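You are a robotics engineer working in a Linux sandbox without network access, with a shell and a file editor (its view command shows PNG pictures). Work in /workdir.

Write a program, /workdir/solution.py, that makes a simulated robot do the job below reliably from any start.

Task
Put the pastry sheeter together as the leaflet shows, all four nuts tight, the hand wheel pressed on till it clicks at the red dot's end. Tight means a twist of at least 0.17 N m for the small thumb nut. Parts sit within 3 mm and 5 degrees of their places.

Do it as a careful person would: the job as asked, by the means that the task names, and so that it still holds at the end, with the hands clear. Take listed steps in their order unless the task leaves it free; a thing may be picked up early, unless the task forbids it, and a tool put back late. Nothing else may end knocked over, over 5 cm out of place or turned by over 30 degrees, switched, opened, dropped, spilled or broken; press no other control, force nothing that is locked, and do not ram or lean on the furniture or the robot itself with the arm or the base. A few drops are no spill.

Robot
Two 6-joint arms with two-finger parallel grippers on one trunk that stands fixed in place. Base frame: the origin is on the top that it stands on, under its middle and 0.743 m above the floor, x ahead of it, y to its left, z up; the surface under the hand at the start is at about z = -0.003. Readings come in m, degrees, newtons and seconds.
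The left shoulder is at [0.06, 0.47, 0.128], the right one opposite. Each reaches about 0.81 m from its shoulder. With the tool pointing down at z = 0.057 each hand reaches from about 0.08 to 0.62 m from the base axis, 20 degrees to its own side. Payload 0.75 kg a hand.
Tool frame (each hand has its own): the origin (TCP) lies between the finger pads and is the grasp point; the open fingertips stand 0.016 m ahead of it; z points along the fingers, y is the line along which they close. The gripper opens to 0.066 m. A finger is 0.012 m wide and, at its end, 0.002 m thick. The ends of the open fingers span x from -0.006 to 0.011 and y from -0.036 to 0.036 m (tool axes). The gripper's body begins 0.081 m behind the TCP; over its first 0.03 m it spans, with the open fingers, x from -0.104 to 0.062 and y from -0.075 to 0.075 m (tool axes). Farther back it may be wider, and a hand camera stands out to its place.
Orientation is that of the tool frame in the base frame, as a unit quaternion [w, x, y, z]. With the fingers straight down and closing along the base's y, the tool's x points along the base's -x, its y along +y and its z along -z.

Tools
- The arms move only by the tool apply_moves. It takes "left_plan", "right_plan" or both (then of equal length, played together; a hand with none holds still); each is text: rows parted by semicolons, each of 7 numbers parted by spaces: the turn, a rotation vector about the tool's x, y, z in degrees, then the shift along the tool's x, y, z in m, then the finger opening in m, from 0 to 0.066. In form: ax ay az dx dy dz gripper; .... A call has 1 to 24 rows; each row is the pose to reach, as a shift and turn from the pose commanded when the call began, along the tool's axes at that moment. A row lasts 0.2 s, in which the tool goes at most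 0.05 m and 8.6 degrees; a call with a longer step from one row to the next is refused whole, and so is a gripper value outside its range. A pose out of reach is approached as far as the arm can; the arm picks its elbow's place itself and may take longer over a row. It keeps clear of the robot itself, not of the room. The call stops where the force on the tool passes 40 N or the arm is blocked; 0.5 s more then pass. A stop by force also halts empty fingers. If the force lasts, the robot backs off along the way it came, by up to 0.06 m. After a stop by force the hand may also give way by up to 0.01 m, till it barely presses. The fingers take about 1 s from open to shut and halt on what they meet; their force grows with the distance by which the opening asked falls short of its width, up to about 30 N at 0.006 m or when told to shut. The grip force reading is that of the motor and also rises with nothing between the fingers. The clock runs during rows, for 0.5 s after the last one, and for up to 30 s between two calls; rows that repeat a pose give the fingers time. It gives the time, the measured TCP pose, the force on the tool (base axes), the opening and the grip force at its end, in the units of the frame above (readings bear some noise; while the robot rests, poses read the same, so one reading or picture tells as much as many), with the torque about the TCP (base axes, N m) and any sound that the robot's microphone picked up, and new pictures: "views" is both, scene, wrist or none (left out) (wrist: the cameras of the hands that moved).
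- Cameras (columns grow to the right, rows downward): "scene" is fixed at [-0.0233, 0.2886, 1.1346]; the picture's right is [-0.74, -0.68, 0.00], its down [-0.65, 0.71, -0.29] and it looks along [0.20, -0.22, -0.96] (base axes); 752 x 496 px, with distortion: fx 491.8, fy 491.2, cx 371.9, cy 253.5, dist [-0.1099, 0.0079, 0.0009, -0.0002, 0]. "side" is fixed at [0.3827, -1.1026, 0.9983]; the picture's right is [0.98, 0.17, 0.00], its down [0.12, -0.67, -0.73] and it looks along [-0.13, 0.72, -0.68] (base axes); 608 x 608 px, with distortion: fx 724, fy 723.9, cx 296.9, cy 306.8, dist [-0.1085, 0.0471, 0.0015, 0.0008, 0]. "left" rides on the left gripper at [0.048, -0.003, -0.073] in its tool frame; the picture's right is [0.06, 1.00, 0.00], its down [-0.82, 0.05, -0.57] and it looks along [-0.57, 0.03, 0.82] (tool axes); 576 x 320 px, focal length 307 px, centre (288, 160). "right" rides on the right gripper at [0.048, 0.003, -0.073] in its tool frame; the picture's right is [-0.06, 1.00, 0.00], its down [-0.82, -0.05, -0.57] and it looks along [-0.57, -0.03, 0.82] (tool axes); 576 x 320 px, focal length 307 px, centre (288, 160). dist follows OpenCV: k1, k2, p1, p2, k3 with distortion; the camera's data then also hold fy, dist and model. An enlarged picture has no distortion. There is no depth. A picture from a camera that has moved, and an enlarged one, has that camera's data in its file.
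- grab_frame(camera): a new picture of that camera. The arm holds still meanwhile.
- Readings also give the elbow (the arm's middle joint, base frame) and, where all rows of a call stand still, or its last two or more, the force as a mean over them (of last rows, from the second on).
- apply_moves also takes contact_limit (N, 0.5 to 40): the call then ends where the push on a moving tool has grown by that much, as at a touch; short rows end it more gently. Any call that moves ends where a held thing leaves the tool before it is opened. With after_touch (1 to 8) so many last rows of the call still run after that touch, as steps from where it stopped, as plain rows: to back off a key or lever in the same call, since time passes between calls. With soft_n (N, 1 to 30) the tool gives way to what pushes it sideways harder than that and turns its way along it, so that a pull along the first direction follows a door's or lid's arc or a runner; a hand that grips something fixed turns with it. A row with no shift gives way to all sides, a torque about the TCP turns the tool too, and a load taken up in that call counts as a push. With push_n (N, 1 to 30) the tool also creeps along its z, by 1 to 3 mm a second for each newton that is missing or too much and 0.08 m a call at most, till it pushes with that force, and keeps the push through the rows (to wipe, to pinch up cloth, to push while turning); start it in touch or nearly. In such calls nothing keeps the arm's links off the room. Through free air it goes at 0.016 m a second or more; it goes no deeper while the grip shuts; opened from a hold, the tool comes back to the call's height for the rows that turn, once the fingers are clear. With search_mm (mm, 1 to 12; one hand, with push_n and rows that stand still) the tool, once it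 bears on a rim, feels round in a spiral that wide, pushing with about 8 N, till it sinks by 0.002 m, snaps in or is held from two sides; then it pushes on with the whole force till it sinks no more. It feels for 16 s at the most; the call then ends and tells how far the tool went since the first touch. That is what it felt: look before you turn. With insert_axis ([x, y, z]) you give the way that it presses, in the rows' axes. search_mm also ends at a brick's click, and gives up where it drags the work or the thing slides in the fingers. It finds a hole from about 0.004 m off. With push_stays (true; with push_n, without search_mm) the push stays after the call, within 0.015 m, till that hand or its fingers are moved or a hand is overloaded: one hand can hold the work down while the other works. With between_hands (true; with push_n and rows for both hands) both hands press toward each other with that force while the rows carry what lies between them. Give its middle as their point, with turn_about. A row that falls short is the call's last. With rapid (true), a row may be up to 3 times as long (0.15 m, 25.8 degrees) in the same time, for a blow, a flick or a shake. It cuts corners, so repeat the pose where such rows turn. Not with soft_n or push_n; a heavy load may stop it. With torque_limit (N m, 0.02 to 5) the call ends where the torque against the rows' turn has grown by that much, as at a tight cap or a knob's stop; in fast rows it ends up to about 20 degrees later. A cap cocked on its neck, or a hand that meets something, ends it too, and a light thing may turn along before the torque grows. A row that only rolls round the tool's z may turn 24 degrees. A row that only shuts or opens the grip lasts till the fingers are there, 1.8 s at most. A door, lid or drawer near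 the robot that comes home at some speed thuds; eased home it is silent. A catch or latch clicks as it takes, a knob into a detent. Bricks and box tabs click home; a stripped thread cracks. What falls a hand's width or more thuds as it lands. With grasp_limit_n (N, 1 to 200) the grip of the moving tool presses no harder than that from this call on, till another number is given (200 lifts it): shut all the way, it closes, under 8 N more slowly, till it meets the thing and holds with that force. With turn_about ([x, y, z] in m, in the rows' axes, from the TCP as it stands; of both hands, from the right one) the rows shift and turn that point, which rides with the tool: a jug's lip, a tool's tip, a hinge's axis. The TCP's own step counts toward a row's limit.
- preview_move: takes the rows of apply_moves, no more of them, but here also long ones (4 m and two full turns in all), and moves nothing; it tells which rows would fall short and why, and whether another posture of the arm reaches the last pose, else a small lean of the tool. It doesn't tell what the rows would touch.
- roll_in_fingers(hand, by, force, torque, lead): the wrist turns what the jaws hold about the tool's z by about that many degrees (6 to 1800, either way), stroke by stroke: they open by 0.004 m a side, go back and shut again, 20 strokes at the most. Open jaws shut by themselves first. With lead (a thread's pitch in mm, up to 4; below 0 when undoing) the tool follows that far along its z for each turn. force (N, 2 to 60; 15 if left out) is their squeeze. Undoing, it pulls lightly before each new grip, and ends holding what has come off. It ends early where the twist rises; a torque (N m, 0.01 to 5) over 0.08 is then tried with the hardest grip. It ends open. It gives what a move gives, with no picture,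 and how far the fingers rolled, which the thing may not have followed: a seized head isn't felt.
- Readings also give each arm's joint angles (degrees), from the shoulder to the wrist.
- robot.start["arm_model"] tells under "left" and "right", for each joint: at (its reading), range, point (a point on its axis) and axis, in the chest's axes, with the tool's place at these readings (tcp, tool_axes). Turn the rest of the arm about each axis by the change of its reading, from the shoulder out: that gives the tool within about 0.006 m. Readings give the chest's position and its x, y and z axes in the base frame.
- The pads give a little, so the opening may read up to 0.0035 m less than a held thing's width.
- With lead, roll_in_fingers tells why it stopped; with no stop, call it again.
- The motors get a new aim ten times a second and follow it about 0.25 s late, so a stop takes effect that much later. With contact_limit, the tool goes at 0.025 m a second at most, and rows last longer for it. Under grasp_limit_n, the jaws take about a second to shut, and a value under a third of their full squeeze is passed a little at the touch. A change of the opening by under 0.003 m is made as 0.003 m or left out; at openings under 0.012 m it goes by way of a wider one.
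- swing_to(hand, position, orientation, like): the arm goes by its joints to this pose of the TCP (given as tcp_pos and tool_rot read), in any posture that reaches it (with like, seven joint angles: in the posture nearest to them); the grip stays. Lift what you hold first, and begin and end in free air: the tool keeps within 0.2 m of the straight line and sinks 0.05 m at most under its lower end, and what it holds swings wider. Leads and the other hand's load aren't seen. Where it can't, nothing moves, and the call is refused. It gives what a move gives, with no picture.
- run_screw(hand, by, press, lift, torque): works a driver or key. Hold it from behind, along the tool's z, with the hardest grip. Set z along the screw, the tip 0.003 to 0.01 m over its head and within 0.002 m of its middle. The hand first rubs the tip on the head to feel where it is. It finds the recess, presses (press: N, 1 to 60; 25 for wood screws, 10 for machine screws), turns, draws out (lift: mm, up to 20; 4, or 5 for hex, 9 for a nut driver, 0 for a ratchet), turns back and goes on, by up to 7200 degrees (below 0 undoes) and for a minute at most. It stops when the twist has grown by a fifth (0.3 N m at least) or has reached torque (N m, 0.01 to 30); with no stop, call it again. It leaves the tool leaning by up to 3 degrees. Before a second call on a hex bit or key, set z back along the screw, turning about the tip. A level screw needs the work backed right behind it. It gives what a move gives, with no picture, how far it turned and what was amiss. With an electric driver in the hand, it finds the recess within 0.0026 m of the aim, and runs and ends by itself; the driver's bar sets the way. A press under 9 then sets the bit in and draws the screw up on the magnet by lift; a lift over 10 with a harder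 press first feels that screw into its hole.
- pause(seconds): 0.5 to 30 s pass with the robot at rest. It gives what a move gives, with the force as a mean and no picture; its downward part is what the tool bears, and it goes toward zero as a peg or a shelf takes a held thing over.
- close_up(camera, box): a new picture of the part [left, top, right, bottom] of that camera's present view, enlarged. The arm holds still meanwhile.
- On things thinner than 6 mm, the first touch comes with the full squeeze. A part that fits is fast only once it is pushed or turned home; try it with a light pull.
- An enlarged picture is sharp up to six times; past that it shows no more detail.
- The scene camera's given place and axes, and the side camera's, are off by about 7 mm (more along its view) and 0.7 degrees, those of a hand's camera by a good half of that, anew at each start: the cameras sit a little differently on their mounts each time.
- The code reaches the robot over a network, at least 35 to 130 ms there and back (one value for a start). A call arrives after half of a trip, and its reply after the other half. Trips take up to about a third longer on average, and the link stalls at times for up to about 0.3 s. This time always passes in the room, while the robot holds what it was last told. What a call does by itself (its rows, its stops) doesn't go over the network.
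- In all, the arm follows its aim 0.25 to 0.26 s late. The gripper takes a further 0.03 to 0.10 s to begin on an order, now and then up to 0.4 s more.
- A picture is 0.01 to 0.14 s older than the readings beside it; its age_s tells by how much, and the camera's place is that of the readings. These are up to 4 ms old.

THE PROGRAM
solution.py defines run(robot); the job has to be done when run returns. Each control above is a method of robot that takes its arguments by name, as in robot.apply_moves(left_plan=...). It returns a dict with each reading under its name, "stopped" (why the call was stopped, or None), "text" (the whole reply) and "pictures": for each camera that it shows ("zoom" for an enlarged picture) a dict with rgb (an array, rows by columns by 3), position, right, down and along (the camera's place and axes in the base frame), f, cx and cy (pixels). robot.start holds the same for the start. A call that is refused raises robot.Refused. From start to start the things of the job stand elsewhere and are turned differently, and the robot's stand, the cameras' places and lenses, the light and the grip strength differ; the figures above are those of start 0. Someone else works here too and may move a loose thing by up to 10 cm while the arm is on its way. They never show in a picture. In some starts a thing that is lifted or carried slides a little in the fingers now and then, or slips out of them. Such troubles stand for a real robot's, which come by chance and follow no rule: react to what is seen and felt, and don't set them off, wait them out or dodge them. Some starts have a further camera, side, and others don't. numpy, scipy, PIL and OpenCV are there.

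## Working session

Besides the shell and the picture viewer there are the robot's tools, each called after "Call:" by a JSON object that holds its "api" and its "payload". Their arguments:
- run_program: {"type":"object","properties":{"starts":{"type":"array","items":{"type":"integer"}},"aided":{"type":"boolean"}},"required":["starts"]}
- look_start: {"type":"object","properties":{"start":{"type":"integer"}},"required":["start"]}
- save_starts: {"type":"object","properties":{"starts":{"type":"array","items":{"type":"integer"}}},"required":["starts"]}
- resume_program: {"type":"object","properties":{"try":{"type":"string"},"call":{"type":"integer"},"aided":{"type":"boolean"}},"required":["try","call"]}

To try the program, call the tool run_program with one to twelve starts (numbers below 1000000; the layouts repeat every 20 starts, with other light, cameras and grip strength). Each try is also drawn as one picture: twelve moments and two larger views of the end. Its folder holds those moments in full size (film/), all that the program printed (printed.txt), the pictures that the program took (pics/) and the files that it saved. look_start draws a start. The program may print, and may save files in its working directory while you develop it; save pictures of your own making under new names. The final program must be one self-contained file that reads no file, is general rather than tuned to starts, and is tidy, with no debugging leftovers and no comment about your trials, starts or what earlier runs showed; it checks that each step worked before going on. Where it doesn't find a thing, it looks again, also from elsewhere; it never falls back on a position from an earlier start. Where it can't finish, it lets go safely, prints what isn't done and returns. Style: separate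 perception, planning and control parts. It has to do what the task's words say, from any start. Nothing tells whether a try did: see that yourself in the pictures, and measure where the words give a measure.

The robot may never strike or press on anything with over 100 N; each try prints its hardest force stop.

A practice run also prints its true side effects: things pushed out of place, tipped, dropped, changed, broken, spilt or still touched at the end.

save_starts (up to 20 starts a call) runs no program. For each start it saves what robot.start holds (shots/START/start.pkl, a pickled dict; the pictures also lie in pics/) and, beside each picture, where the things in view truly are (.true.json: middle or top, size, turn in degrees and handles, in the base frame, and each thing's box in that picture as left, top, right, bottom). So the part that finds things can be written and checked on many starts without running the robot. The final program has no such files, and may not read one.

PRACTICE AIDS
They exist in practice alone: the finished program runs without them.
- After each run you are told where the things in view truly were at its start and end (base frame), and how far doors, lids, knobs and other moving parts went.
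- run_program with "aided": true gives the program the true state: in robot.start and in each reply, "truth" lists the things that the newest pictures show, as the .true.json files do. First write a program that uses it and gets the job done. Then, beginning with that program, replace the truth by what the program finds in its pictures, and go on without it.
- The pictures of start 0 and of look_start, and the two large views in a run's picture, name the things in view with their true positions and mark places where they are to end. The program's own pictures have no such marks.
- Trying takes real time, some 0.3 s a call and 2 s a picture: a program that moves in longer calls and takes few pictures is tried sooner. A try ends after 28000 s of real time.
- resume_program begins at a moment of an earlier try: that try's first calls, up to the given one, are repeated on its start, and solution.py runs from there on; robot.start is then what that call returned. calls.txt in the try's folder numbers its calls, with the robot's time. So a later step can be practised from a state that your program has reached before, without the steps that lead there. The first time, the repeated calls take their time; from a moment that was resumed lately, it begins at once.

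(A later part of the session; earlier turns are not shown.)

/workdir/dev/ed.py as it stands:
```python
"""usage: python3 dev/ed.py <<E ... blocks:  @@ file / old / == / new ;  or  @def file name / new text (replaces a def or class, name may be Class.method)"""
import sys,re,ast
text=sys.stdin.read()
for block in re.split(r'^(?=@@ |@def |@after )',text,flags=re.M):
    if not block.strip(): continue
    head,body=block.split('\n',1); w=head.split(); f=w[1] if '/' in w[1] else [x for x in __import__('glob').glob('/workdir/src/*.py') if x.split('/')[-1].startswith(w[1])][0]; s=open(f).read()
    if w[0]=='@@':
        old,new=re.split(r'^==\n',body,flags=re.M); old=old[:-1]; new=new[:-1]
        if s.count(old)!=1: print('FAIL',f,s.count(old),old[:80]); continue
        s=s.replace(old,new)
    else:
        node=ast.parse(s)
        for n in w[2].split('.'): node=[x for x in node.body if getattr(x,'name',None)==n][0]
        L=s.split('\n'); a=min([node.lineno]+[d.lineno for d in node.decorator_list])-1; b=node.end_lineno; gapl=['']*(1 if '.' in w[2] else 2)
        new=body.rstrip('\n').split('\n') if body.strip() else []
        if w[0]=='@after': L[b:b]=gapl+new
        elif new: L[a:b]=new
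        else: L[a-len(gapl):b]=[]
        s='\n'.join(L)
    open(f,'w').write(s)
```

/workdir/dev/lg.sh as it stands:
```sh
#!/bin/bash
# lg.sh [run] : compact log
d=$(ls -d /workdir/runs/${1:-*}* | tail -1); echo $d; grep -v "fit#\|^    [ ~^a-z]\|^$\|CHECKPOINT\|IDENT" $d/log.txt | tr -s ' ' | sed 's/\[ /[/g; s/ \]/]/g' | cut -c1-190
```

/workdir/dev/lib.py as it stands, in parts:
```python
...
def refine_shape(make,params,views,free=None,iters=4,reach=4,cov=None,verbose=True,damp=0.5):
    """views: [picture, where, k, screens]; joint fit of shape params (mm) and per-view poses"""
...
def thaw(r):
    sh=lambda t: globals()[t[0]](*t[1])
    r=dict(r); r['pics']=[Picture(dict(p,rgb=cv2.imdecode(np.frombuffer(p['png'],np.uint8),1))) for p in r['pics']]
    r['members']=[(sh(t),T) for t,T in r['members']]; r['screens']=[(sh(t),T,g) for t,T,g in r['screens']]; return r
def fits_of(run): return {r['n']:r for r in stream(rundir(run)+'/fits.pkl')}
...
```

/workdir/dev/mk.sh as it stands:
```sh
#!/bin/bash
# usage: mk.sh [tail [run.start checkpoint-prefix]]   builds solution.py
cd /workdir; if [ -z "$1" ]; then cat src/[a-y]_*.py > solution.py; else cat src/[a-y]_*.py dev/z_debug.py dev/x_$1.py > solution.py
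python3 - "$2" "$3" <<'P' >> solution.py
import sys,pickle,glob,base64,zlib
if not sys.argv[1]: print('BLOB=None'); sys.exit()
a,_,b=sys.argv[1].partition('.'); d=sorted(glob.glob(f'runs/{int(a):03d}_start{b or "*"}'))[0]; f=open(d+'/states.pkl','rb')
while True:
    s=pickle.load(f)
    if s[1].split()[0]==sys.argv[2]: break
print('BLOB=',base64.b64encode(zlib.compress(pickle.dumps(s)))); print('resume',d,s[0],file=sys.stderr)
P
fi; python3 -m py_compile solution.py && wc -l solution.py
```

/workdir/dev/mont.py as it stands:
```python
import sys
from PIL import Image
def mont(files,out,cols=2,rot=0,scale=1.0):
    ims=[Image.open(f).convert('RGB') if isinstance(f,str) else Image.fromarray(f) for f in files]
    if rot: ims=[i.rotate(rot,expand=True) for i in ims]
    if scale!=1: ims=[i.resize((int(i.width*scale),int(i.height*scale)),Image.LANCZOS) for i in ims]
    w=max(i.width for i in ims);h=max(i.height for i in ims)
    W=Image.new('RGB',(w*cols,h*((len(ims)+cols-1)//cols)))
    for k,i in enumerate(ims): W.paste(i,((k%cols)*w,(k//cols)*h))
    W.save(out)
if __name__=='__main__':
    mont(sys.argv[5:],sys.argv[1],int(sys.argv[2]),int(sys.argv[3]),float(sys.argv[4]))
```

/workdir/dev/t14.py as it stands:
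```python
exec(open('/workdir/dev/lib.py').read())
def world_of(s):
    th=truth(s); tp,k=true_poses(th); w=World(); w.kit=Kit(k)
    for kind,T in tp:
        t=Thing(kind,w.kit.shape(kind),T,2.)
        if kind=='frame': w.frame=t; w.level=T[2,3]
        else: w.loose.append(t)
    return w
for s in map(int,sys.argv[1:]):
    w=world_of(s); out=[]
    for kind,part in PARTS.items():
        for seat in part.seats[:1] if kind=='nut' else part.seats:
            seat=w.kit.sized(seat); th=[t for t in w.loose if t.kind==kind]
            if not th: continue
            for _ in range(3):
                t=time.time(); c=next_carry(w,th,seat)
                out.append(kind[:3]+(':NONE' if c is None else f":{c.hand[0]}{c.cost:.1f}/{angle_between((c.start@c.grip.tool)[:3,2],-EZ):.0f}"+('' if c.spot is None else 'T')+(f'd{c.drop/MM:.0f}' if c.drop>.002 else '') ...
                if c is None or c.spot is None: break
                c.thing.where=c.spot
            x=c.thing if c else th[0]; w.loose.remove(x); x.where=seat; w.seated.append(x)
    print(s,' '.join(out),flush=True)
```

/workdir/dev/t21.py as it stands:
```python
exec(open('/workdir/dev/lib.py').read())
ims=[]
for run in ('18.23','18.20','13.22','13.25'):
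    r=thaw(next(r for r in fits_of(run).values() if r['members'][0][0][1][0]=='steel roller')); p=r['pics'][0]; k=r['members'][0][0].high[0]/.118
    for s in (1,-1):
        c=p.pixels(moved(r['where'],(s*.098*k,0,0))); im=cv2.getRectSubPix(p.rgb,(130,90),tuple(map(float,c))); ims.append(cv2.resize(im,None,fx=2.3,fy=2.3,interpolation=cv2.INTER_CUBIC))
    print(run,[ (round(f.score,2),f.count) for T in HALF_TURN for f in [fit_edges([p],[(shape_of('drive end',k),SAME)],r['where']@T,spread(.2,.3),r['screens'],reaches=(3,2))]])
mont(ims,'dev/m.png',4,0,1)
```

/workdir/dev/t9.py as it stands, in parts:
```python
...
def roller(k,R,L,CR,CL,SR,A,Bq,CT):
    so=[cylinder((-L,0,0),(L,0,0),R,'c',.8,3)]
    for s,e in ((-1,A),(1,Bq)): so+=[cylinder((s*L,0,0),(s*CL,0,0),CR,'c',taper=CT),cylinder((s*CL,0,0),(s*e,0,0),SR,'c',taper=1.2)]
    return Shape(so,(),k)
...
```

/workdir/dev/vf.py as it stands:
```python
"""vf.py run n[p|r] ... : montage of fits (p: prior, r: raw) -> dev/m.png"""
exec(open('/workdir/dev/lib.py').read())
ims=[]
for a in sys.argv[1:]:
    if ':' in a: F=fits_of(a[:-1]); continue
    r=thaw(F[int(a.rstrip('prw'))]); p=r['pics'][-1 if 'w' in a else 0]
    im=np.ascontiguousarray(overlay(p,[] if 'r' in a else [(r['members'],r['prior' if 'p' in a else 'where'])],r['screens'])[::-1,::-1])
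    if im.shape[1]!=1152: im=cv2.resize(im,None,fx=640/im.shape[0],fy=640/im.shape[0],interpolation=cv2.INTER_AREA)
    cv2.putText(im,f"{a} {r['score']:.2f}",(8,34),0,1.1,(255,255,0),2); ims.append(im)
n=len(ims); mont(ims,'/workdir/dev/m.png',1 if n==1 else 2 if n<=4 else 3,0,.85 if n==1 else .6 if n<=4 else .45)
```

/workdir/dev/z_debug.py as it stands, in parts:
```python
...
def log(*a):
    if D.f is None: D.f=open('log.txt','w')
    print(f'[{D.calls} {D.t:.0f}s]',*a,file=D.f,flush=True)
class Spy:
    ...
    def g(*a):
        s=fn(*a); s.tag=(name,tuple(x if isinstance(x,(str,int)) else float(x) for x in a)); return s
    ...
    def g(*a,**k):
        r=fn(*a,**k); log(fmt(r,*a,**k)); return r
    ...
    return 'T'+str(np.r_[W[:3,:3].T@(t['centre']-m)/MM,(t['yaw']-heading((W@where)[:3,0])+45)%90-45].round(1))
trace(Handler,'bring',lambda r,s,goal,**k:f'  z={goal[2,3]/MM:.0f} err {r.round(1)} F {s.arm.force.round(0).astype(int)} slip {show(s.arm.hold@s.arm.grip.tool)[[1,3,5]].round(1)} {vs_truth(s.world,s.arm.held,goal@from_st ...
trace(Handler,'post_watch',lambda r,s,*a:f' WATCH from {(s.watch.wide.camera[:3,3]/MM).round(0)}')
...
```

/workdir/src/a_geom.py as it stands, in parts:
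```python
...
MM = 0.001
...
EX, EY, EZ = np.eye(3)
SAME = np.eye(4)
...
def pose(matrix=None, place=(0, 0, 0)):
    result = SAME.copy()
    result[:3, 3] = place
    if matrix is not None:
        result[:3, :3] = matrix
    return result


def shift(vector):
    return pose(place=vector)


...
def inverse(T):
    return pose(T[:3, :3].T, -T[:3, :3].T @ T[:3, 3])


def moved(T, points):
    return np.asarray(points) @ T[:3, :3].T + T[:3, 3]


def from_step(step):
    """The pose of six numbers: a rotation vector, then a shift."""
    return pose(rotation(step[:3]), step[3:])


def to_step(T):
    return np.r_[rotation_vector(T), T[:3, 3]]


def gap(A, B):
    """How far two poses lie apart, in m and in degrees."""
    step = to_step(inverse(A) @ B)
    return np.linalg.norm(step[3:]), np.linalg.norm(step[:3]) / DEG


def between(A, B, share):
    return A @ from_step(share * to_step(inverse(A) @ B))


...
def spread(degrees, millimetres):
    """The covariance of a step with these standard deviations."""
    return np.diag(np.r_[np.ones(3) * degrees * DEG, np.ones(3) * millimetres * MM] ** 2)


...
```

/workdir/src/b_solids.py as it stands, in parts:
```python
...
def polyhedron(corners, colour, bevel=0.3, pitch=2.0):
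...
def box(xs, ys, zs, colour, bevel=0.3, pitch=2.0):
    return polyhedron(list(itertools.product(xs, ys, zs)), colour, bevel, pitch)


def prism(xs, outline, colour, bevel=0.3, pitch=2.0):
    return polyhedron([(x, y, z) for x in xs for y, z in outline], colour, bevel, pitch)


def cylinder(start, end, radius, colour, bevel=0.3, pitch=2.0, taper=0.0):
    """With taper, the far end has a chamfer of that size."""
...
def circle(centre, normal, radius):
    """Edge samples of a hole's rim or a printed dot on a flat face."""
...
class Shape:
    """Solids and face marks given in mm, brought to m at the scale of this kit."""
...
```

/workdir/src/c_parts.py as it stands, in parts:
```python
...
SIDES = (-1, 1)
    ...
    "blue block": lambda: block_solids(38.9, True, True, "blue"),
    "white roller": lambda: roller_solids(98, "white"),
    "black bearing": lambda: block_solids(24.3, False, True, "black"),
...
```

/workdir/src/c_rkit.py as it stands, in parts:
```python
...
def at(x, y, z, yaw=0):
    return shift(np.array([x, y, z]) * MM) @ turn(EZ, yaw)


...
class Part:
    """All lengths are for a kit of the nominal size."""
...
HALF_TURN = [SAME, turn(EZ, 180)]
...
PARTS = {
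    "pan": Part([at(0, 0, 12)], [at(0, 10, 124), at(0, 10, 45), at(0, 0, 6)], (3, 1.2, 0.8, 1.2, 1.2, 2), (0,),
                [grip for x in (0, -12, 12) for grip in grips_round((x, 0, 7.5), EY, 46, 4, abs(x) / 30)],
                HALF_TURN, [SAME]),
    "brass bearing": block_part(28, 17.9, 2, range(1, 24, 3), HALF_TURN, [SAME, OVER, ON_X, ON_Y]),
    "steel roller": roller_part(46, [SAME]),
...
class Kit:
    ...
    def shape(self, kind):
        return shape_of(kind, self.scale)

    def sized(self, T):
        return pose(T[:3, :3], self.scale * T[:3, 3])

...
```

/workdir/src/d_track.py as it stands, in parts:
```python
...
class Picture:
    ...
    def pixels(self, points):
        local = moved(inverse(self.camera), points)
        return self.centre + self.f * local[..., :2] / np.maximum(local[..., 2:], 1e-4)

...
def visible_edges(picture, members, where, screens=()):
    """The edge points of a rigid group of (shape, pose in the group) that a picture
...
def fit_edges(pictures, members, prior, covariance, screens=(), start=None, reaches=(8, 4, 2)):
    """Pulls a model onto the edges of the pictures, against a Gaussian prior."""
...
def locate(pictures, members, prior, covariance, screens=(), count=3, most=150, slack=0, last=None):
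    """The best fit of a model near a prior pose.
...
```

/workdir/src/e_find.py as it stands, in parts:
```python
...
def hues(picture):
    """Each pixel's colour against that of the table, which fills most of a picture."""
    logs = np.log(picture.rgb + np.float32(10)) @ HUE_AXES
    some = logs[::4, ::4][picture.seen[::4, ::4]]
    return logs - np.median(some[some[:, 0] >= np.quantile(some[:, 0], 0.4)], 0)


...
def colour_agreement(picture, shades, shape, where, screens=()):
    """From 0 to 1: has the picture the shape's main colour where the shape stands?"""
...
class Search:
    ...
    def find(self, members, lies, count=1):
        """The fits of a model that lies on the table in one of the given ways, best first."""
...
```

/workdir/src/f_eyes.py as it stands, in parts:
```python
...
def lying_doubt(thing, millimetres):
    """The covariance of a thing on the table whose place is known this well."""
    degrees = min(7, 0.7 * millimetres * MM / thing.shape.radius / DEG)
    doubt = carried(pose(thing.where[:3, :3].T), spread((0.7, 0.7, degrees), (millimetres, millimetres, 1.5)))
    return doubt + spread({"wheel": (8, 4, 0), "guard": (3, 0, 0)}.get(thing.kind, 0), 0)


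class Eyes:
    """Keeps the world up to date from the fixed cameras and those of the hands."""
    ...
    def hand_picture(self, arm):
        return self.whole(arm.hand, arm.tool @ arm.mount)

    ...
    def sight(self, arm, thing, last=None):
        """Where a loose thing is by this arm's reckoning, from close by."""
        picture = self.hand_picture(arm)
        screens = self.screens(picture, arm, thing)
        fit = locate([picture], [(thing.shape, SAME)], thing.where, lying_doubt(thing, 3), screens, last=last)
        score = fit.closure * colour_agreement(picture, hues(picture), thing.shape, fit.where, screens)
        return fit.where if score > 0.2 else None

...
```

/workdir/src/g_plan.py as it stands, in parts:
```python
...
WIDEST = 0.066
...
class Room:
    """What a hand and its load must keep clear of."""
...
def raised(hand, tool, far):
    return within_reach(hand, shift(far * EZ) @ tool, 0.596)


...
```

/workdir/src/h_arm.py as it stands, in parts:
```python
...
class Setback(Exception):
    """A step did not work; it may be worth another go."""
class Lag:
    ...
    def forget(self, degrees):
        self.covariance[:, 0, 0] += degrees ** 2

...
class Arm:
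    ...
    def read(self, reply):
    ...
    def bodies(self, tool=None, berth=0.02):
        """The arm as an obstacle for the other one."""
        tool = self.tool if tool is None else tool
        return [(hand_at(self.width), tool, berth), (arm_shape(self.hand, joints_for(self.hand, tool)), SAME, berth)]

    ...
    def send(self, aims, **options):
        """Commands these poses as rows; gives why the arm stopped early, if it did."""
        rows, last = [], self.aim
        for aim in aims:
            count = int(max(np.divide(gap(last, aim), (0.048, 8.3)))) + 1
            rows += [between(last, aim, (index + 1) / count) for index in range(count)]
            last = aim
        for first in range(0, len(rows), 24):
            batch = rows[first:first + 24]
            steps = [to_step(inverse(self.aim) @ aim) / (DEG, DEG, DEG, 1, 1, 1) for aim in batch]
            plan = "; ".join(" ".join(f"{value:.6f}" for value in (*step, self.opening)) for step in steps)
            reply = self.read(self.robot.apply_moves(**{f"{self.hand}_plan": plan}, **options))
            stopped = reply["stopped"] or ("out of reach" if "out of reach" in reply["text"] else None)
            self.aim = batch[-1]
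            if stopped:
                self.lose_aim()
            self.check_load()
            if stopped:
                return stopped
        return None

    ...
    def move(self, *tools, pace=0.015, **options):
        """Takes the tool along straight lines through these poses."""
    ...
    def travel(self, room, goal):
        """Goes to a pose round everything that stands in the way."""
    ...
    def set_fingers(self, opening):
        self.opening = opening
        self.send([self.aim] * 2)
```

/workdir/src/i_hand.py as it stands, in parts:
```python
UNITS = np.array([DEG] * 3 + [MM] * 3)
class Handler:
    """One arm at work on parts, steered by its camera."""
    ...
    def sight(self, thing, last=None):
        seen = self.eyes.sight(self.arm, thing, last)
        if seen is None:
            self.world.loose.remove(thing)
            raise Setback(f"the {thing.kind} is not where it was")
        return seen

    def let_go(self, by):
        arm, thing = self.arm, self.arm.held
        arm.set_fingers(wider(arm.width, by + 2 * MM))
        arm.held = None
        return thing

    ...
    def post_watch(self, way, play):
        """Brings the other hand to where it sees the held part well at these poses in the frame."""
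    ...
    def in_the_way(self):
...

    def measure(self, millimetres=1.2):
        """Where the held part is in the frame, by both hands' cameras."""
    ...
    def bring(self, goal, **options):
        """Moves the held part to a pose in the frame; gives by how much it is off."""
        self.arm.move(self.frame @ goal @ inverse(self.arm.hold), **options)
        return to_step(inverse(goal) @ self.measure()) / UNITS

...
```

View /workdir/dev/m.png

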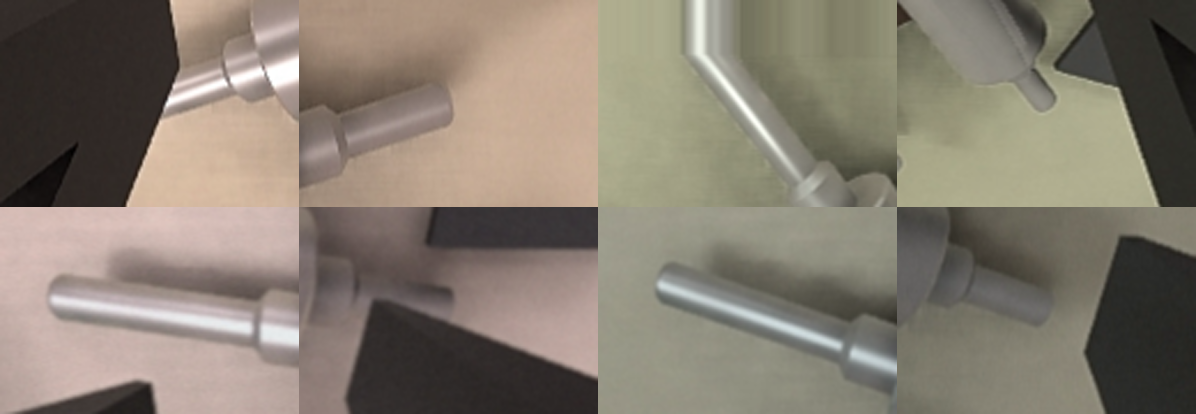

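```bash
cd /workdir && python3 dev/ed.py <<'E'
@@ c_parts
    "drive end": lambda: ([cylinder((101, 0, 0), (118, 0, 0), 5, "steel", taper=1.2)], []),
==
    "long end": lambda: ([cylinder((101, 0, 0), (118, 0, 0), 5, "steel", taper=1.2)], []),
    "short end": lambda: ([cylinder((96.5, 0, 0), (98, 0, 0), 5, "steel", taper=1.2)], []),
@@ c_parts
(66.7, 70.2), "green")]
==
(66.7, 72.6), "green")]
@@ c_parts
lip = [(3.3, 70.2), (5.6, 70.2),
==
lip = [(3.3, 72.6), (5.6, 72.6),
@@ c_rkit
    doubt: float = 6.0  # mm
==
    doubt: float = 6.0  # mm
    proof: float = 0.0  # how much speaks for its lying this way round
@@ c_rkit
[at(0, 0, 134 - seat), at(0, 0, 113 - seat)],
                (2.5, 1.2, 1.0, 0.45, 1.3, 1.3), drops,
==
[at(0, 0, z - seat) for z in (134, 115, 109)],
                (2.5, 1.2, 1.0, 0.45, 1.3, 1.5), drops,
@@ c_rkit
Part([at(0, -30.1, 70.2)], [at(0, 0, 62), at(0, 0, 43)]
==
Part([at(0, -30.1, 72.6)], [at(0, 0, 60), at(0, 0, 40)]
@@ f_eyes
                end = self.world.kit.shape("drive end")
                thing.where = max((thing.where @ T for T in HALF_TURN), key=lambda where: fit_edges(
                    [close], [(end, SAME)], where, spread(0.2, 0.3), around, reaches=(3, 2)).score)
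==
                self.is_turned_round(close, thing, thing.where, around)
@def f_eyes Eyes.sight
    def is_turned_round(self, picture, roller, where, screens):
        """Weighs up which of the steel roller's ends is the long one, and corrects its pose."""
        kit = self.world.kit
        screens = screens + [(kit.shape("white roller"), where, -2 * MM)]
        for (side, T), (length, end) in itertools.product(zip((1, -1), HALF_TURN), ((1, "long end"), (-1, "short end"))):
            fit = fit_edges([picture], [(kit.shape(end), SAME)], where @ T, spread(0.2, 0.3), screens, reaches=(3, 2))
            roller.proof += side * length * fit.score
        if roller.proof >= 0:
            return False
        roller.where, roller.proof = roller.where @ HALF_TURN[1], -roller.proof
        return True

    def sight(self, arm, thing, last=None):
        """Where a loose thing is by this arm's reckoning, from close by."""
        picture = self.hand_picture(arm)
        screens = self.screens(picture, arm, thing)
        fit = locate([picture], [(thing.shape, SAME)], thing.where, lying_doubt(thing, 3), screens, last=last)
        if fit.closure * colour_agreement(picture, hues(picture), thing.shape, fit.where, screens) < 0.2:
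            self.world.loose.remove(thing)
            raise Setback(f"the {thing.kind} is not where it was")
        if thing.kind == "steel roller" and self.is_turned_round(picture, thing, fit.where, screens):
            raise Setback("the steel roller lies the other way round")
        return fit.where
@def i_hand Handler.sight
@@ i_hand
        seen = self.sight(thing)
==
        seen = self.eyes.sight(arm, thing)
@@ i_hand
seen = self.sight(thing, seen)
==
seen = self.eyes.sight(arm, thing, seen)
@@ i_hand
grip.tool, back), pace=0.01)
==
grip.tool, back), pace=0.006)
@@ h_arm
min(0.04 + 0.004 * np.abs(path[-1] - start).max(), 0.15))
==
min(0.015 + 0.002 * np.abs(path[-1] - start).max(), 0.08))
@@ h_arm
        self.send([self.aim] * 2)
==
        self.send([self.aim] * 2)
        self.lag.forget(0.08)
@def i_hand Handler.bring
    def bring(self, goal, pace=0.005, **options):
        """Moves the held part to a pose in the frame; gives by how much it is off."""
        self.arm.move(self.frame @ goal @ inverse(self.arm.hold), pace=pace, **options)
        return to_step(inverse(goal) @ self.measure()) / UNITS
@def i_hand Handler.steer
    def steer(self, goal, play, tries=3):
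        for index in range(tries):
            if (np.abs(self.bring(goal)) < np.multiply(play, 1 + 0.3 * index)).all():
                return

    def lower(self, top, end):
        """Lowers the held part. Where it catches on a rim, it is eased off and aimed a
        little the other way. Gives its error at the end."""
        length = gap(top, end)[0] / MM
        depth, step, aside = 0.0, 7.0, np.zeros(3)
        for _ in range(24):
            aim = min(depth + step, length)
            error = self.bring(between(top, end, aim / length) @ shift(aside * MM), 0.003, touching=True)
            reached = aim - error[5]
            if reached > length - 2 or (aim == length and reached > max(12, length - 6)):
                return error
            if error[5] < 2.5 or reached > max(depth + 3, 8):
                depth, step, aside = reached, 15.0 if reached > 6 else 7.0, aside * (reached < 6)
            else:
                depth, step = reached - 3, 7.0
                aside = np.clip(-0.5 * (error[3:] + aside), -0.7, 0.7) * (1, 1, 0)
                self.bring(between(top, end, depth / length) @ shift(aside * MM), touching=True)
        raise Setback(f"the {self.arm.held.kind} does not go in")
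@def i_hand Handler.seat
    def seat(self, carry):
        arm, part, kit = self.arm, PARTS[carry.thing.kind], self.world.kit
        way = [carry.seat @ kit.sized(T) for T in part.way]
        end = carry.seat @ pose(part.way[-1][:3, :3], carry.drop * EZ)
        arm.travel(Room(self.world, more=self.other.bodies()), self.frame @ way[0] @ inverse(arm.hold))
        self.post_watch(way + [end], part.play)
        self.measure(2.5)
        for goal in way[:-1]:
            self.steer(goal, np.multiply(part.play, 1.5) + 1)
        self.steer(way[-1], part.play)
        self.lower(way[-1], end)
        thing = self.let_go(5 * MM)
        arm.move(raised(self.hand, arm.tool, gap(way[-1], end)[0] + 0.02), pace=0.01)
        arm.set_fingers(WIDEST)
        doubt = spread(1.5, (1, 1.5, 2))
        thing.where = carry.seat @ from_step(doubt @ self.watch.find(thing.shape, carry.seat, doubt, self.in_the_way())[0])
        self.world.seated.append(thing)
E
dev/mk.sh go; python3 dev/t14.py 1 2 4 5
```

```text
2384 solution.py
1 pan:l2.6/8 bra:l5.9/38 bra:r2.2/0d7 ste:l0.6/0 blu:r1.4/8T(2s) blu:l0.9/0 blu:r5.1/30 whi:l0.5/0 bla:r1.9/0T(2s) bla:l1.3/0d4 bla:r1.4/8d4 boa:l6.1/15d7 boa:l8.4/60T boa:l2.0/0d7 gua:l0.9/0 bar:r3.4/0T(11s) bar:l1.7/0 bar:r2.5/15 nut:r4.6/38
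2 pan:l2.2/0 bra:l5.8/22d7 bra:r3.4/23d7 ste:l0.6/0 blu:l1.0/8 blu:r0.9/0 whi:l0.5/0 bla:r2.0/0T(2s) bla:l1.3/0d4 bla:r1.3/0d4 boa:l2.1/0d7 boa:l2.1/0d7 gua:l1.2/0 bar:r3.6/0T(10s) bar:l1.8/0 bar:r1.8/0 nut:r2.8/22
4 pan:l2.7/8 bra:r2.0/0d7 bra:l2.0/0d7 ste:l0.8/8 blu:r0.9/0 blu:r1.4/0T(2s) blu:l1.0/8 whi:l0.6/7 bla:r1.3/0d4 bla:r1.9/0T(2s) bla:l1.3/0d4 boa:l2.0/0d7 boa:NONE gua:l1.3/15 bar:r1.7/0 bar:r3.4/0T(12s) bar:l1.7/0 nut:r1.3/0
5 pan:l3.3/0 bra:l2.3/15d7 bra:r1.6/0 ste:l0.6/0 blu:l1.4/7 blu:r1.7/22 whi:l0.5/0 bla:r2.1/8T(2s) bla:l1.3/0d4 bla:r1.3/0d4 boa:l3.2/15d7 boa:l4.0/7d7 gua:l0.9/0 bar:r3.6/0T(10s) bar:l1.8/0 bar:r1.8/0 nut:r3.6/30
```

Call:
{"api": "run_program", "payload": {"starts": [20,23,21,22], "aided": true}}

```text
start 20: the program ran to its end; ended at 232 s after 160 calls; force stops 0; side effects: sh pan is still touched; picture: runs/023_start20/film.png
truly, at the start (base frame, m): sheeter frame middle [0.304, 0.019, 0.057], turned 77.0 degrees; flour pan middle [0.368, 0.251, 0.003], turned 101.0 degrees; brass bearing middle [0.403, -0.157, 0.005], turned -148.0 degrees; brass bearing middle [0.226, -0.429, 0.005], turned -28.0 degrees; blue gap block middle [0.141, -0.154, 0.015], turned 168.0 degrees; blue gap block middle [0.263, -0.53, 0.015], turned 116.0 degrees; black bearing middle [0.543, -0.331, 0.008], turned 10.0 degrees; black bearing middle [0.407, -0.314, 0.008], turned 71.0 degrees; steel drive roller middle [0.111, 0.271, 0.019], turned -34.0 degrees; white upper roller middle [0.171, 0.242, 0.019], turned 146.0 degrees; clamp bar middle [0.307, -0.167, 0.002], turned -83.0 degrees; feed board middle [0.48, 0.247, 0.02], turned 91.0 degrees; clamp bar middle [0.461, -0.159, 0.002], turned -179.0 degrees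; feed board middle [0.362, 0.475, 0.02], turned -165.0 degrees; finger guard middle [0.141, -0.023, 0.019], turned -101.0 degrees; small thumb nut middle [0.335, -0.232, 0.004], turned -125.0 degrees
truly, at the end (base frame, m): sheeter frame middle [0.304, 0.019, 0.057], turned 77.0 degrees; flour pan middle [0.304, 0.019, 0.017], turned 77.0 degrees; brass bearing middle [0.403, -0.157, 0.005], turned -148.0 degrees; brass bearing middle [0.226, -0.429, 0.005], turned -28.0 degrees; blue gap block middle [0.141, -0.154, 0.015], turned 168.0 degrees; blue gap block middle [0.263, -0.53, 0.015], turned 116.0 degrees; black bearing middle [0.543, -0.331, 0.008], turned 10.0 degrees; black bearing middle [0.407, -0.314, 0.008], turned 71.0 degrees; steel drive roller middle [0.111, 0.271, 0.019], turned -34.0 degrees; white upper roller middle [0.171, 0.242, 0.019], turned 146.0 degrees; clamp bar middle [0.307, -0.167, 0.002], turned -83.0 degrees; feed board middle [0.48, 0.247, 0.02], turned 91.0 degrees; clamp bar middle [0.461, -0.159, 0.002], turned -179.0 degrees; feed board middle [0.362, 0.475, 0.02], turned -165.0 degrees; finger guard middle [0.141, -0.023, 0.019], turned -101.0 degrees; small thumb nut middle [0.335, -0.232, 0.004], turned -125.0 degrees

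start 23: the program ran to its end; ended at 279 s after 183 calls; force stops 0; side effects: sh pan is still touched; picture: runs/023_start23/film.png
truly, at the start (base frame, m): sheeter frame middle [0.384, 0.044, 0.063], turned 167.0 degrees; flour pan middle [0.469, 0.452, 0.0], turned 83.0 degrees; brass bearing middle [0.32, -0.214, 0.003], turned 20.0 degrees; brass bearing middle [0.316, -0.275, 0.003], turned -168.0 degrees; blue gap block middle [0.501, -0.42, 0.014], turned -37.0 degrees; blue gap block middle [0.273, -0.465, 0.014], turned 132.0 degrees; black bearing middle [0.592, -0.341, 0.006], turned 112.0 degrees; black bearing middle [0.118, -0.096, 0.006], turned -169.0 degrees; steel drive roller middle [0.222, 0.355, 0.019], turned 160.0 degrees; white upper roller middle [0.295, 0.339, 0.019], turned 160.0 degrees; clamp bar middle [0.361, -0.144, -0.001], turned 104.0 degrees; feed board middle [0.472, 0.244, 0.02], turned -128.0 degrees; clamp bar middle [0.46, -0.22, -0.001], turned -49.0 degrees; feed board middle [0.6, 0.452, 0.02], turned -140.0 degrees; finger guard middle [0.198, 0.088, 0.019], turned -109.0 degrees; small thumb nut middle [0.37, -0.232, 0.002], turned 96.0 degrees
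truly, at the end (base frame, m): sheeter frame middle [0.384, 0.044, 0.063], turned 167.0 degrees; flour pan middle [0.385, 0.042, 0.016], turned 167.0 degrees; brass bearing middle [0.32, -0.214, 0.003], turned 20.0 degrees; brass bearing middle [0.316, -0.275, 0.003], turned -168.0 degrees; blue gap block middle [0.501, -0.42, 0.014], turned -37.0 degrees; blue gap block middle [0.273, -0.465, 0.014], turned 132.0 degrees; black bearing middle [0.592, -0.341, 0.006], turned 112.0 degrees; black bearing middle [0.118, -0.096, 0.006], turned -169.0 degrees; steel drive roller middle [0.222, 0.355, 0.019], turned 160.0 degrees; white upper roller middle [0.295, 0.339, 0.019], turned 160.0 degrees; clamp bar middle [0.361, -0.144, -0.001], turned 104.0 degrees; feed board middle [0.472, 0.244, 0.02], turned -128.0 degrees; clamp bar middle [0.46, -0.22, -0.001], turned -49.0 degrees; feed board middle [0.6, 0.452, 0.02], turned -140.0 degrees; finger guard middle [0.198, 0.088, 0.019], turned -109.0 degrees; small thumb nut middle [0.37, -0.232, 0.002], turned 96.0 degrees

start 21: the program ran to its end; ended at 255 s after 165 calls; force stops 0; side effects: sh pan is still touched; picture: runs/023_start21/film.png
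truly, at the start (base frame, m): sheeter frame middle [0.367, 0.045, 0.055], turned -95.0 degrees; flour pan middle [0.399, 0.253, -0.003], turned -116.0 degrees; brass bearing middle [0.109, -0.15, -0.001], turned 117.0 degrees; brass bearing middle [0.311, -0.362, -0.001], turned 164.0 degrees; blue gap block middle [0.253, -0.225, 0.01], turned 7.0 degrees; blue gap block middle [0.356, -0.101, 0.01], turned -111.0 degrees; black bearing middle [0.447, -0.291, 0.002], turned -157.0 degrees; black bearing middle [0.456, -0.138, 0.002], turned -164.0 degrees; steel drive roller middle [0.178, 0.279, 0.014], turned 25.0 degrees; white upper roller middle [0.238, 0.318, 0.014], turned -155.0 degrees; clamp bar middle [0.387, -0.442, -0.005], turned 156.0 degrees; feed board middle [0.578, 0.25, 0.015], turned 103.0 degrees; clamp bar middle [0.485, -0.055, -0.005], turned 154.0 degrees; feed board middle [0.59, 0.414, 0.015], turned -18.0 degrees; finger guard middle [0.194, -0.032, 0.014], turned -103.0 degrees; small thumb nut middle [0.448, -0.208, -0.002], turned -105.0 degrees
truly, at the end (base frame, m): sheeter frame middle [0.367, 0.045, 0.055], turned -95.0 degrees; flour pan middle [0.367, 0.047, 0.011], turned 85.0 degrees; brass bearing middle [0.109, -0.15, -0.001], turned 117.0 degrees; brass bearing middle [0.311, -0.362, -0.001], turned 164.0 degrees; blue gap block middle [0.253, -0.225, 0.01], turned 7.0 degrees; blue gap block middle [0.356, -0.101, 0.01], turned -111.0 degrees; black bearing middle [0.447, -0.291, 0.002], turned -157.0 degrees; black bearing middle [0.456, -0.138, 0.002], turned -164.0 degrees; steel drive roller middle [0.178, 0.279, 0.014], turned 25.0 degrees; white upper roller middle [0.238, 0.318, 0.014], turned -155.0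 degrees; clamp bar middle [0.387, -0.442, -0.005], turned 156.0 degrees; feed board middle [0.578, 0.25, 0.015], turned 103.0 degrees; clamp bar middle [0.485, -0.055, -0.005], turned 154.0 degrees; feed board middle [0.59, 0.414, 0.015], turned -18.0 degrees; finger guard middle [0.194, -0.032, 0.014], turned -103.0 degrees; small thumb nut middle [0.448, -0.208, -0.002], turned -105.0 degrees

start 22: the program ran to its end; ended at 253 s after 158 calls; force stops 0; side effects: sh pan is still touched; picture: runs/023_start22/film.png
truly, at the start (base frame, m): sheeter frame middle [0.231, 0.03, 0.057], turned -90.0 degrees; flour pan middle [-0.048, 0.152, 0.003], turned -37.0 degrees; brass bearing middle [0.026, -0.091, 0.005], turned 126.0 degrees; brass bearing middle [0.354, -0.073, 0.005], turned -93.0 degrees; blue gap block middle [0.006, -0.174, 0.015], turned 25.0 degrees; blue gap block middle [0.109, -0.092, 0.015], turned 44.0 degrees; black bearing middle [0.337, -0.127, 0.008], turned -75.0 degrees; black bearing middle [0.367, -0.303, 0.008], turned -124.0 degrees; steel drive roller middle [0.16, 0.262, 0.019], turned -8.0 degrees; white upper roller middle [0.224, 0.262, 0.019], turned -8.0 degrees; clamp bar middle [0.178, -0.123, 0.002], turned -61.0 degrees; feed board middle [0.4, 0.254, 0.02], turned -2.0 degrees; clamp bar middle [0.226, -0.253, 0.002], turned -49.0 degrees; feed board middle [0.448, 0.424, 0.02], turned -3.0 degrees; finger guard middle [0.121, 0.051, 0.019], turned -92.0 degrees; small thumb nut middle [0.224, -0.187, 0.004], turned 40.0 degrees
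truly, at the end (base frame, m): sheeter frame middle [0.231, 0.03, 0.057], turned -90.0 degrees; flour pan middle [0.23, 0.032, 0.016], turned 90.0 degrees; brass bearing middle [0.026, -0.091, 0.005], turned 126.0 degrees; brass bearing middle [0.354, -0.073, 0.005], turned -93.0 degrees; blue gap block middle [0.006, -0.174, 0.015], turned 25.0 degrees; blue gap block middle [0.109, -0.092, 0.015], turned 44.0 degrees; black bearing middle [0.337, -0.127, 0.008], turned -75.0 degrees; black bearing middle [0.367, -0.303, 0.008], turned -124.0 degrees; steel drive roller middle [0.16, 0.262, 0.019], turned -8.0 degrees; white upper roller middle [0.224, 0.262, 0.019], turned -8.0 degrees; clamp bar middle [0.178, -0.123, 0.002], turned -61.0 degrees; feed board middle [0.4, 0.254, 0.02], turned -2.0 degrees; clamp bar middle [0.226, -0.253, 0.002], turned -49.0 degrees; feed board middle [0.448, 0.424, 0.02], turned -3.0 degrees; finger guard middle [0.121, 0.051, 0.019], turned -92.0 degrees; small thumb nut middle [0.224, -0.187, 0.004], turned 40.0 degrees
```

```bash
cd /workdir && cat > dev/sm.py <<'E'
"""sm.py run : one-paragraph summary for each start of a run"""
import sys,glob,re
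for d in sorted(glob.glob(f'/workdir/runs/{int(sys.argv[1]):03d}_start{sys.argv[2] if len(sys.argv)>2 else "*"}')):
    out=[]; n=0; L=open(d+'/log.txt').read().split('\n')
    for l in L:
        c=re.match(r'\[(\d+) ',l); c=c and c[1]
        if ' z=' in l: n+=1
        elif 'PLAN' in l:
            m=re.search(r'PLAN (.+) (left|right) cost (\S+) lean (\d+) drop (\d+) (spot)?',l); last=m and f'{m[1][:3]}{m[2][0].upper()}{m[4] if int(m[4])>20 else ""}'; n=0
            if m and m[6]: out.append('T')
        elif 'SEATED' in l:
            v=[[float(x) for x in g.split()] for g in re.findall(r'\[([^\]s]+)\]',l)]; e=max(map(abs,v[0][3:])); t=max(map(abs,v[1][:3])) if len(v)>1 and 'nut' not in l else 0
            out.append(f'{last}:{n}'+(f'!e{e:.0f}t{t:.0f}@{c}' if max(e,t)>1.9 else ''))
        elif 'SETBACK' in l: out.append(f'<{c}{l.split("SETBACK")[1].replace(" the "," ")}>')
        elif 'REFUSED' in l or 'out of reach' in l: out.append(f'<{c} {"REFUSED" if "REF" in l else "OOR"}>')
        elif re.match(r'\w+Error',l): out.append(l[:100])
    print(d.split('_')[1],' '.join(out))
E
python3 dev/sm.py 23
```

```text
start20 TypeError: <lambda>() takes 3 positional arguments but 4 were given
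start21 TypeError: <lambda>() takes 3 positional arguments but 4 were given
start22 TypeError: <lambda>() takes 3 positional arguments but 4 were given
start23 <128 pan is not where it was> TypeError: <lambda>() takes 3 positional arguments but 4 were given
```

```bash
cd /workdir && sed -i "s/lambda r,s,goal,\*\*k/lambda r,s,goal,*a,**k/" dev/z_debug.py && dev/mk.sh go 23.23 survey
```

```text
2384 solution.pyresume runs/023_start23 124
```

Call:
{"api": "resume_program", "payload": {"try": "023_start23", "call": 124, "aided": true}}

```text
start 23: the program ran to its end; ended at 413 s after 241 calls; force stops 0; side effects: sh low0 is still touched; picture: runs/024_start23/film.png
truly, at the start (base frame, m): sheeter frame middle [0.384, 0.044, 0.063], turned 167.0 degrees; flour pan middle [0.469, 0.452, 0.0], turned 83.0 degrees; brass bearing middle [0.32, -0.214, 0.003], turned 20.0 degrees; brass bearing middle [0.316, -0.275, 0.003], turned -168.0 degrees; blue gap block middle [0.501, -0.42, 0.014], turned -37.0 degrees; blue gap block middle [0.273, -0.465, 0.014], turned 132.0 degrees; black bearing middle [0.592, -0.341, 0.006], turned 112.0 degrees; black bearing middle [0.118, -0.096, 0.006], turned -169.0 degrees; steel drive roller middle [0.222, 0.355, 0.019], turned 160.0 degrees; white upper roller middle [0.295, 0.339, 0.019], turned 160.0 degrees; clamp bar middle [0.361, -0.144, -0.001], turned 104.0 degrees; feed board middle [0.472, 0.244, 0.02], turned -128.0 degrees; clamp bar middle [0.46, -0.22, -0.001], turned -49.0 degrees; feed board middle [0.6, 0.452, 0.02], turned -140.0 degrees; finger guard middle [0.198, 0.088, 0.019], turned -109.0 degrees; small thumb nut middle [0.37, -0.232, 0.002], turned 96.0 degrees
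truly, at the end (base frame, m): sheeter frame middle [0.385, 0.045, 0.063], turned 168.0 degrees; flour pan middle [0.385, 0.045, 0.015], turned 168.0 degrees; brass bearing middle [0.474, 0.032, 0.124], turned 170.0 degrees; brass bearing middle [0.316, -0.275, 0.003], turned -168.0 degrees; blue gap block middle [0.501, -0.42, 0.014], turned -37.0 degrees; blue gap block middle [0.273, -0.465, 0.014], turned 132.0 degrees; black bearing middle [0.592, -0.341, 0.006], turned 112.0 degrees; black bearing middle [0.118, -0.096, 0.006], turned -169.0 degrees; steel drive roller middle [0.222, 0.355, 0.019], turned 160.0 degrees; white upper roller middle [0.295, 0.339, 0.019], turned 160.0 degrees; clamp bar middle [0.361, -0.144, -0.001], turned 104.0 degrees; feed board middle [0.472, 0.244, 0.02], turned -128.0 degrees; clamp bar middle [0.46, -0.22, -0.001], turned -49.0 degrees; feed board middle [0.6, 0.452, 0.02], turned -140.0 degrees; finger guard middle [0.198, 0.088, 0.019], turned -109.0 degrees; small thumb nut middle [0.37, -0.232, 0.002], turned 96.0 degrees
```

```bash
cd /workdir && python3 dev/sm.py 24
```

```text
start23 <128 pan is not where it was> panL:4 <365 brass bearing does not go in>
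```

```bash
cd /workdir && dev/lg.sh 024 | grep -A19 "PLAN brass" | cut -d' ' -f3-; grep "fit#" runs/024_start23/log.txt | grep "^\[24[0-3]" | cut -c1-60
```

```text
PLAN brass bearing right cost 4.9 lean 45 drop 7 0.3s
PICKED brass bearing w=20.2/20.6 off [0.4 0.4 -0.2 -0.5 -0. 0.6]
WATCH from [-7. -206. 230.]
z=145 err [-0.2 -0.1 -0.1 -0.9 0.7 -0.3] F [-4 -4 -2] slip [-0.5 0.2 -0.3] T[0.2 -0.5 -0.1 0.1]
z=124 err [-0.2 -0.2 -0.1 0.3 -0.1 -1.8] F [0 0 0] slip [-0.6 0.2 -0.1] T[0.2 -0.5 -0.1 0.1]
z=118 err [0.3 0.2 0.2 -0.5 -1. -2.2] F [0 0 0] slip [-0.6 0.1 0.6] T[-0.2 1.2 0.8 -0.2]
z=118 err [-0. 0. 0.4 0.2 1. -1.3] F [4 5 -1] slip [-0.7 0.2 0.7] T[-0.3 1.4 0.9 -0.4]
z=111 err [-0.4 0.3 0.4 0. -0.7 3.2] F [1 1 2] slip [-0.8 0.3 0.9] T[0.2 1. 1.4 -0.4]
z=117 err [13.2 -1.1 -3.9 -1.4 9.9 -3.] F [2 1 -4] slip [12.3 3.5 -0.9] T[1.7 -6.6 2.7 3.]
z=110 err [-1.2 -1. -0.5 -2.2 8. 0.6] F [-8 -11 7] slip [11. 5.1 -4.7] T[1.9 -9.3 3.9 2.5]
z=95 err [-1.3 0. -1.6 -2.1 7.8 15.8] F [-15 -20 11] slip [10.5 5.6 -7.2] T[2. -9.2 3. 2.6]
z=114 err [-0.9 -0.1 -0.2 0. -0.5 0.7] F [-4 -4 0] slip [9.9 5.8 -7.2] T[2.1 -8.7 3.3 3.2]
z=107 err [-0.7 -0. -0.6 -0.8 -2.2 8.] F [-7 -6 2] slip [10.1 5.5 -6.6] T[2.1 -8.1 3. 3.6]
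z=118 err [-0.2 -0. -0.3 0.3 1.1 -2.2] F [0 0 -4] slip [9.9 5.8 -6.8] T[2. -9.6 3.3 4.3]
z=111 err [-1.5 0.3 -0.7 -1.7 -5. 3.2] F [-4 -3 3] slip [9.6 5.8 -6.2] T[1.2 -5.3 3.8 4.7]
z=117 err [-0.7 0.1 -0.1 -1. 1.6 0.6] F [1 1 -3] slip [9.5 5.9 -6.4] T[1.3 -8.4 3.2 4.1]
z=110 err [-1.1 0.5 -0.9 -2.5 -4. 4.1] F [-4 -4 1] slip [9.4 6. -5.8] T[1.3 -6.2 3.7 4.9]
z=117 err [-0.2 -0.2 0.3 0.1 0.6 -1.7] F [0 0 -3] slip [9.2 6.1 -6.] T[1.2 -7.1 3.4 3.7]
z=110 err [-0.8 0.2 0.2 -0.6 0.1 4.7] F [0 0 5] slip [9.2 6.1 -6.] T[1.1 -7.9 3. 3.8]
z=118 err [-0. -0.1 0. -0.2 0.2 0.1] F [-5 -4 0] slip [9.3 5.9 -5.9] T[1.7 -7.8 2.9 4.]
[241 339s]    fit#68 brass bearing s=0.49/0.45 n=96 st=3.5 [
[241 339s]    fit#69 frame s=0.41/0.37 n=80 st=0.8 [-0.13  0
[242 339s]    fit#70 brass bearing s=0.29/0.20 n=124 st=1.6 
```

```bash
cd /workdir && python3 dev/vf.py 24: 65 68 66 67 70 73
```

```text
(no output)
```

View /workdir/dev/m.png

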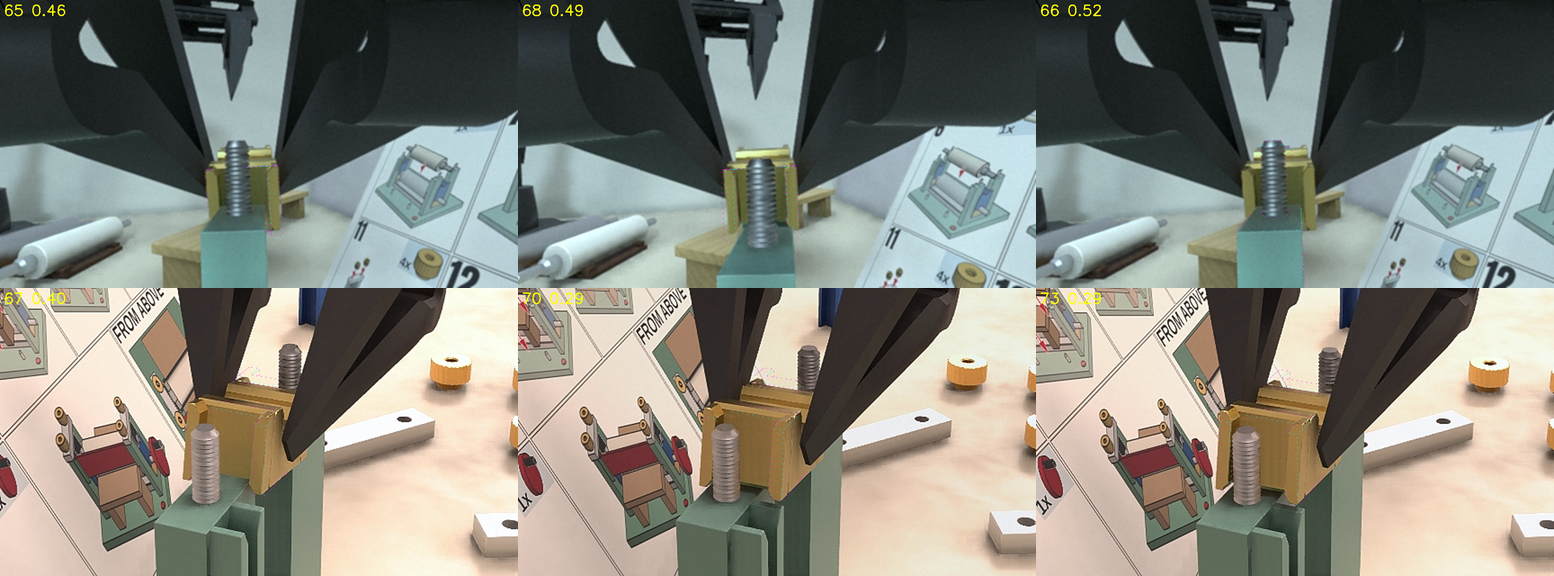

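```bash
cd /workdir && cat > dev/vc.py <<'E'
"""vc.py run: n[p|r|w] ... : crops round the fitted model, bold overlay -> dev/m.png"""
exec(open('/workdir/dev/lib.py').read())
ims=[]
for a in sys.argv[1:]:
    if ':' in a: F=fits_of(a[:-1]); continue
    r=thaw(F[int(a.rstrip('prw'))]); p=r['pics'][-1 if 'w' in a else 0]; W=r['prior' if 'p' in a else 'where']
    px=p.pixels(moved(W,r['members'][0][0].points)); lo,hi=np.maximum(px.min(0),0),np.minimum(px.max(0),p.size); c=(lo+hi)/2; z=440/(max(hi-lo)*1.25+10)
    if p.camera[2,1]>0: z=-z
    im=cv2.warpAffine(p.rgb,np.c_[z*np.eye(2),220-z*(c-0.5)],(440,440),flags=cv2.INTER_CUBIC)
    if 'r' not in a:
        pts,t,rim=visible_edges(p,r['members'],W,r['screens'])
        for q,k in zip(p.pixels(moved(W,pts)),rim): cv2.circle(im,tuple(((z*(q-c)+220)*16).astype(int)),14,(255,0,255) if k else (0,255,255),-1,cv2.LINE_AA,4)
    cv2.putText(im,f"{a} {r['score']:.2f}",(6,20),0,.6,(255,255,0),2); ims.append(im)
mont(ims,'/workdir/dev/m.png',min(3,len(ims)),0,1)
E
python3 dev/vc.py 24: 55 61 67
```

```text
(no output)
```

View /workdir/dev/m.png

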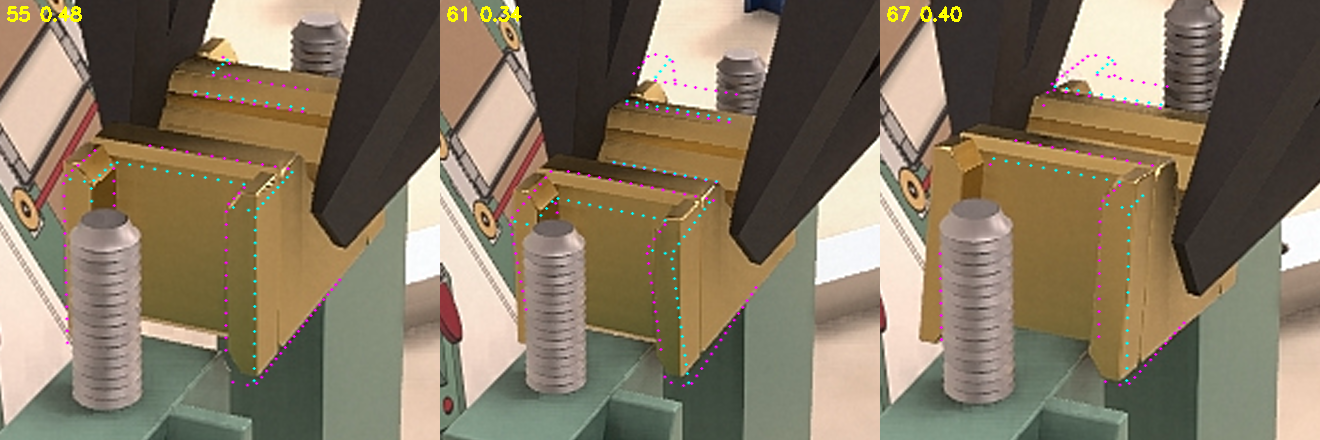

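```bash
cd /workdir && cat > dev/t22.py <<'E'
exec(open('/workdir/dev/lib.py').read())
def maker(above,below):
  def make(k,height,X,Y,xi,yb,cx,cz,by,bz,n,n1,n2):
    xs, low, high = (-X, X), n * below, height - n * above; colour='blue'
    solids = [box(xs, (-n1, n1), (low, high), colour, 0.2, 1.3)]
    for s in SIDES:
        slope = [(n1, low), (n2, 0), (n2, height), (n1, high)]
        flank = [(n2,0),(yb-by,0),(yb,bz),(yb,height-bz),(yb-by,height),(n2,height)]
        lip=[(X,0),(xi+cx,0),(xi,cz),(xi,height-cz),(xi+cx,height),(X,height)]
        solids += [prism(xs, [(s*y,z) for y,z in o], colour, 0.2, 1.3) for o in (slope,flank)]
        solids += [polyhedron([(u*x,s*y,z) for x,z in lip for y in (yb,Y)], colour, 0.2, 1.3) for u in SIDES]
    return Shape(solids,[],k)
  return make
R=[r for run in ('18.20','18.23') for r in fits_of(run).values()]; ims=[]
for kind,h,a,b in (('brass bearing',17.9,1,0),('blue block',38.9,1,1),('black bearing',24.3,0,1)):
    rs=[r for r in R if r['members'][0][0][1][0]==kind and r['score']>0.45 and r['pics'][0]['f']>700]; rs=[thaw(r)|dict(k=r['members'][0][0][1][1]) for r in rs[::len(rs)//22+1]]
    V=[[r['pics'][0],r['where'],r['k'],r['screens']] for r in rs]
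    P=dict(height=h,X=9.57,Y=17.07,xi=6.65,yb=12,cx=1.6,cz=3,by=1.3,bz=2,n=5.35,n1=2.46,n2=7.1)
    refine_shape(maker(a,b),P,V,iters=6,reach=4,cov=spread(2,2),verbose=False); print(kind,len(V),' '.join(f'{k}={v:.2f}' for k,v in P.items()))
E
python3 dev/t22.py
```

```text
brass bearing 19 height=18.02 X=9.52 Y=17.09 xi=6.52 yb=12.16 cx=1.34 cz=2.09 by=1.10 bz=1.02 n=5.29 n1=2.45 n2=7.08
blue block 11 height=39.03 X=9.48 Y=17.06 xi=6.49 yb=12.14 cx=1.33 cz=2.15 by=1.05 bz=1.02 n=5.31 n1=2.51 n2=7.07
black bearing 17 height=24.43 X=9.53 Y=17.06 xi=6.51 yb=12.13 cx=1.31 cz=2.05 by=1.03 bz=1.02 n=5.24 n1=2.75 n2=6.87
```

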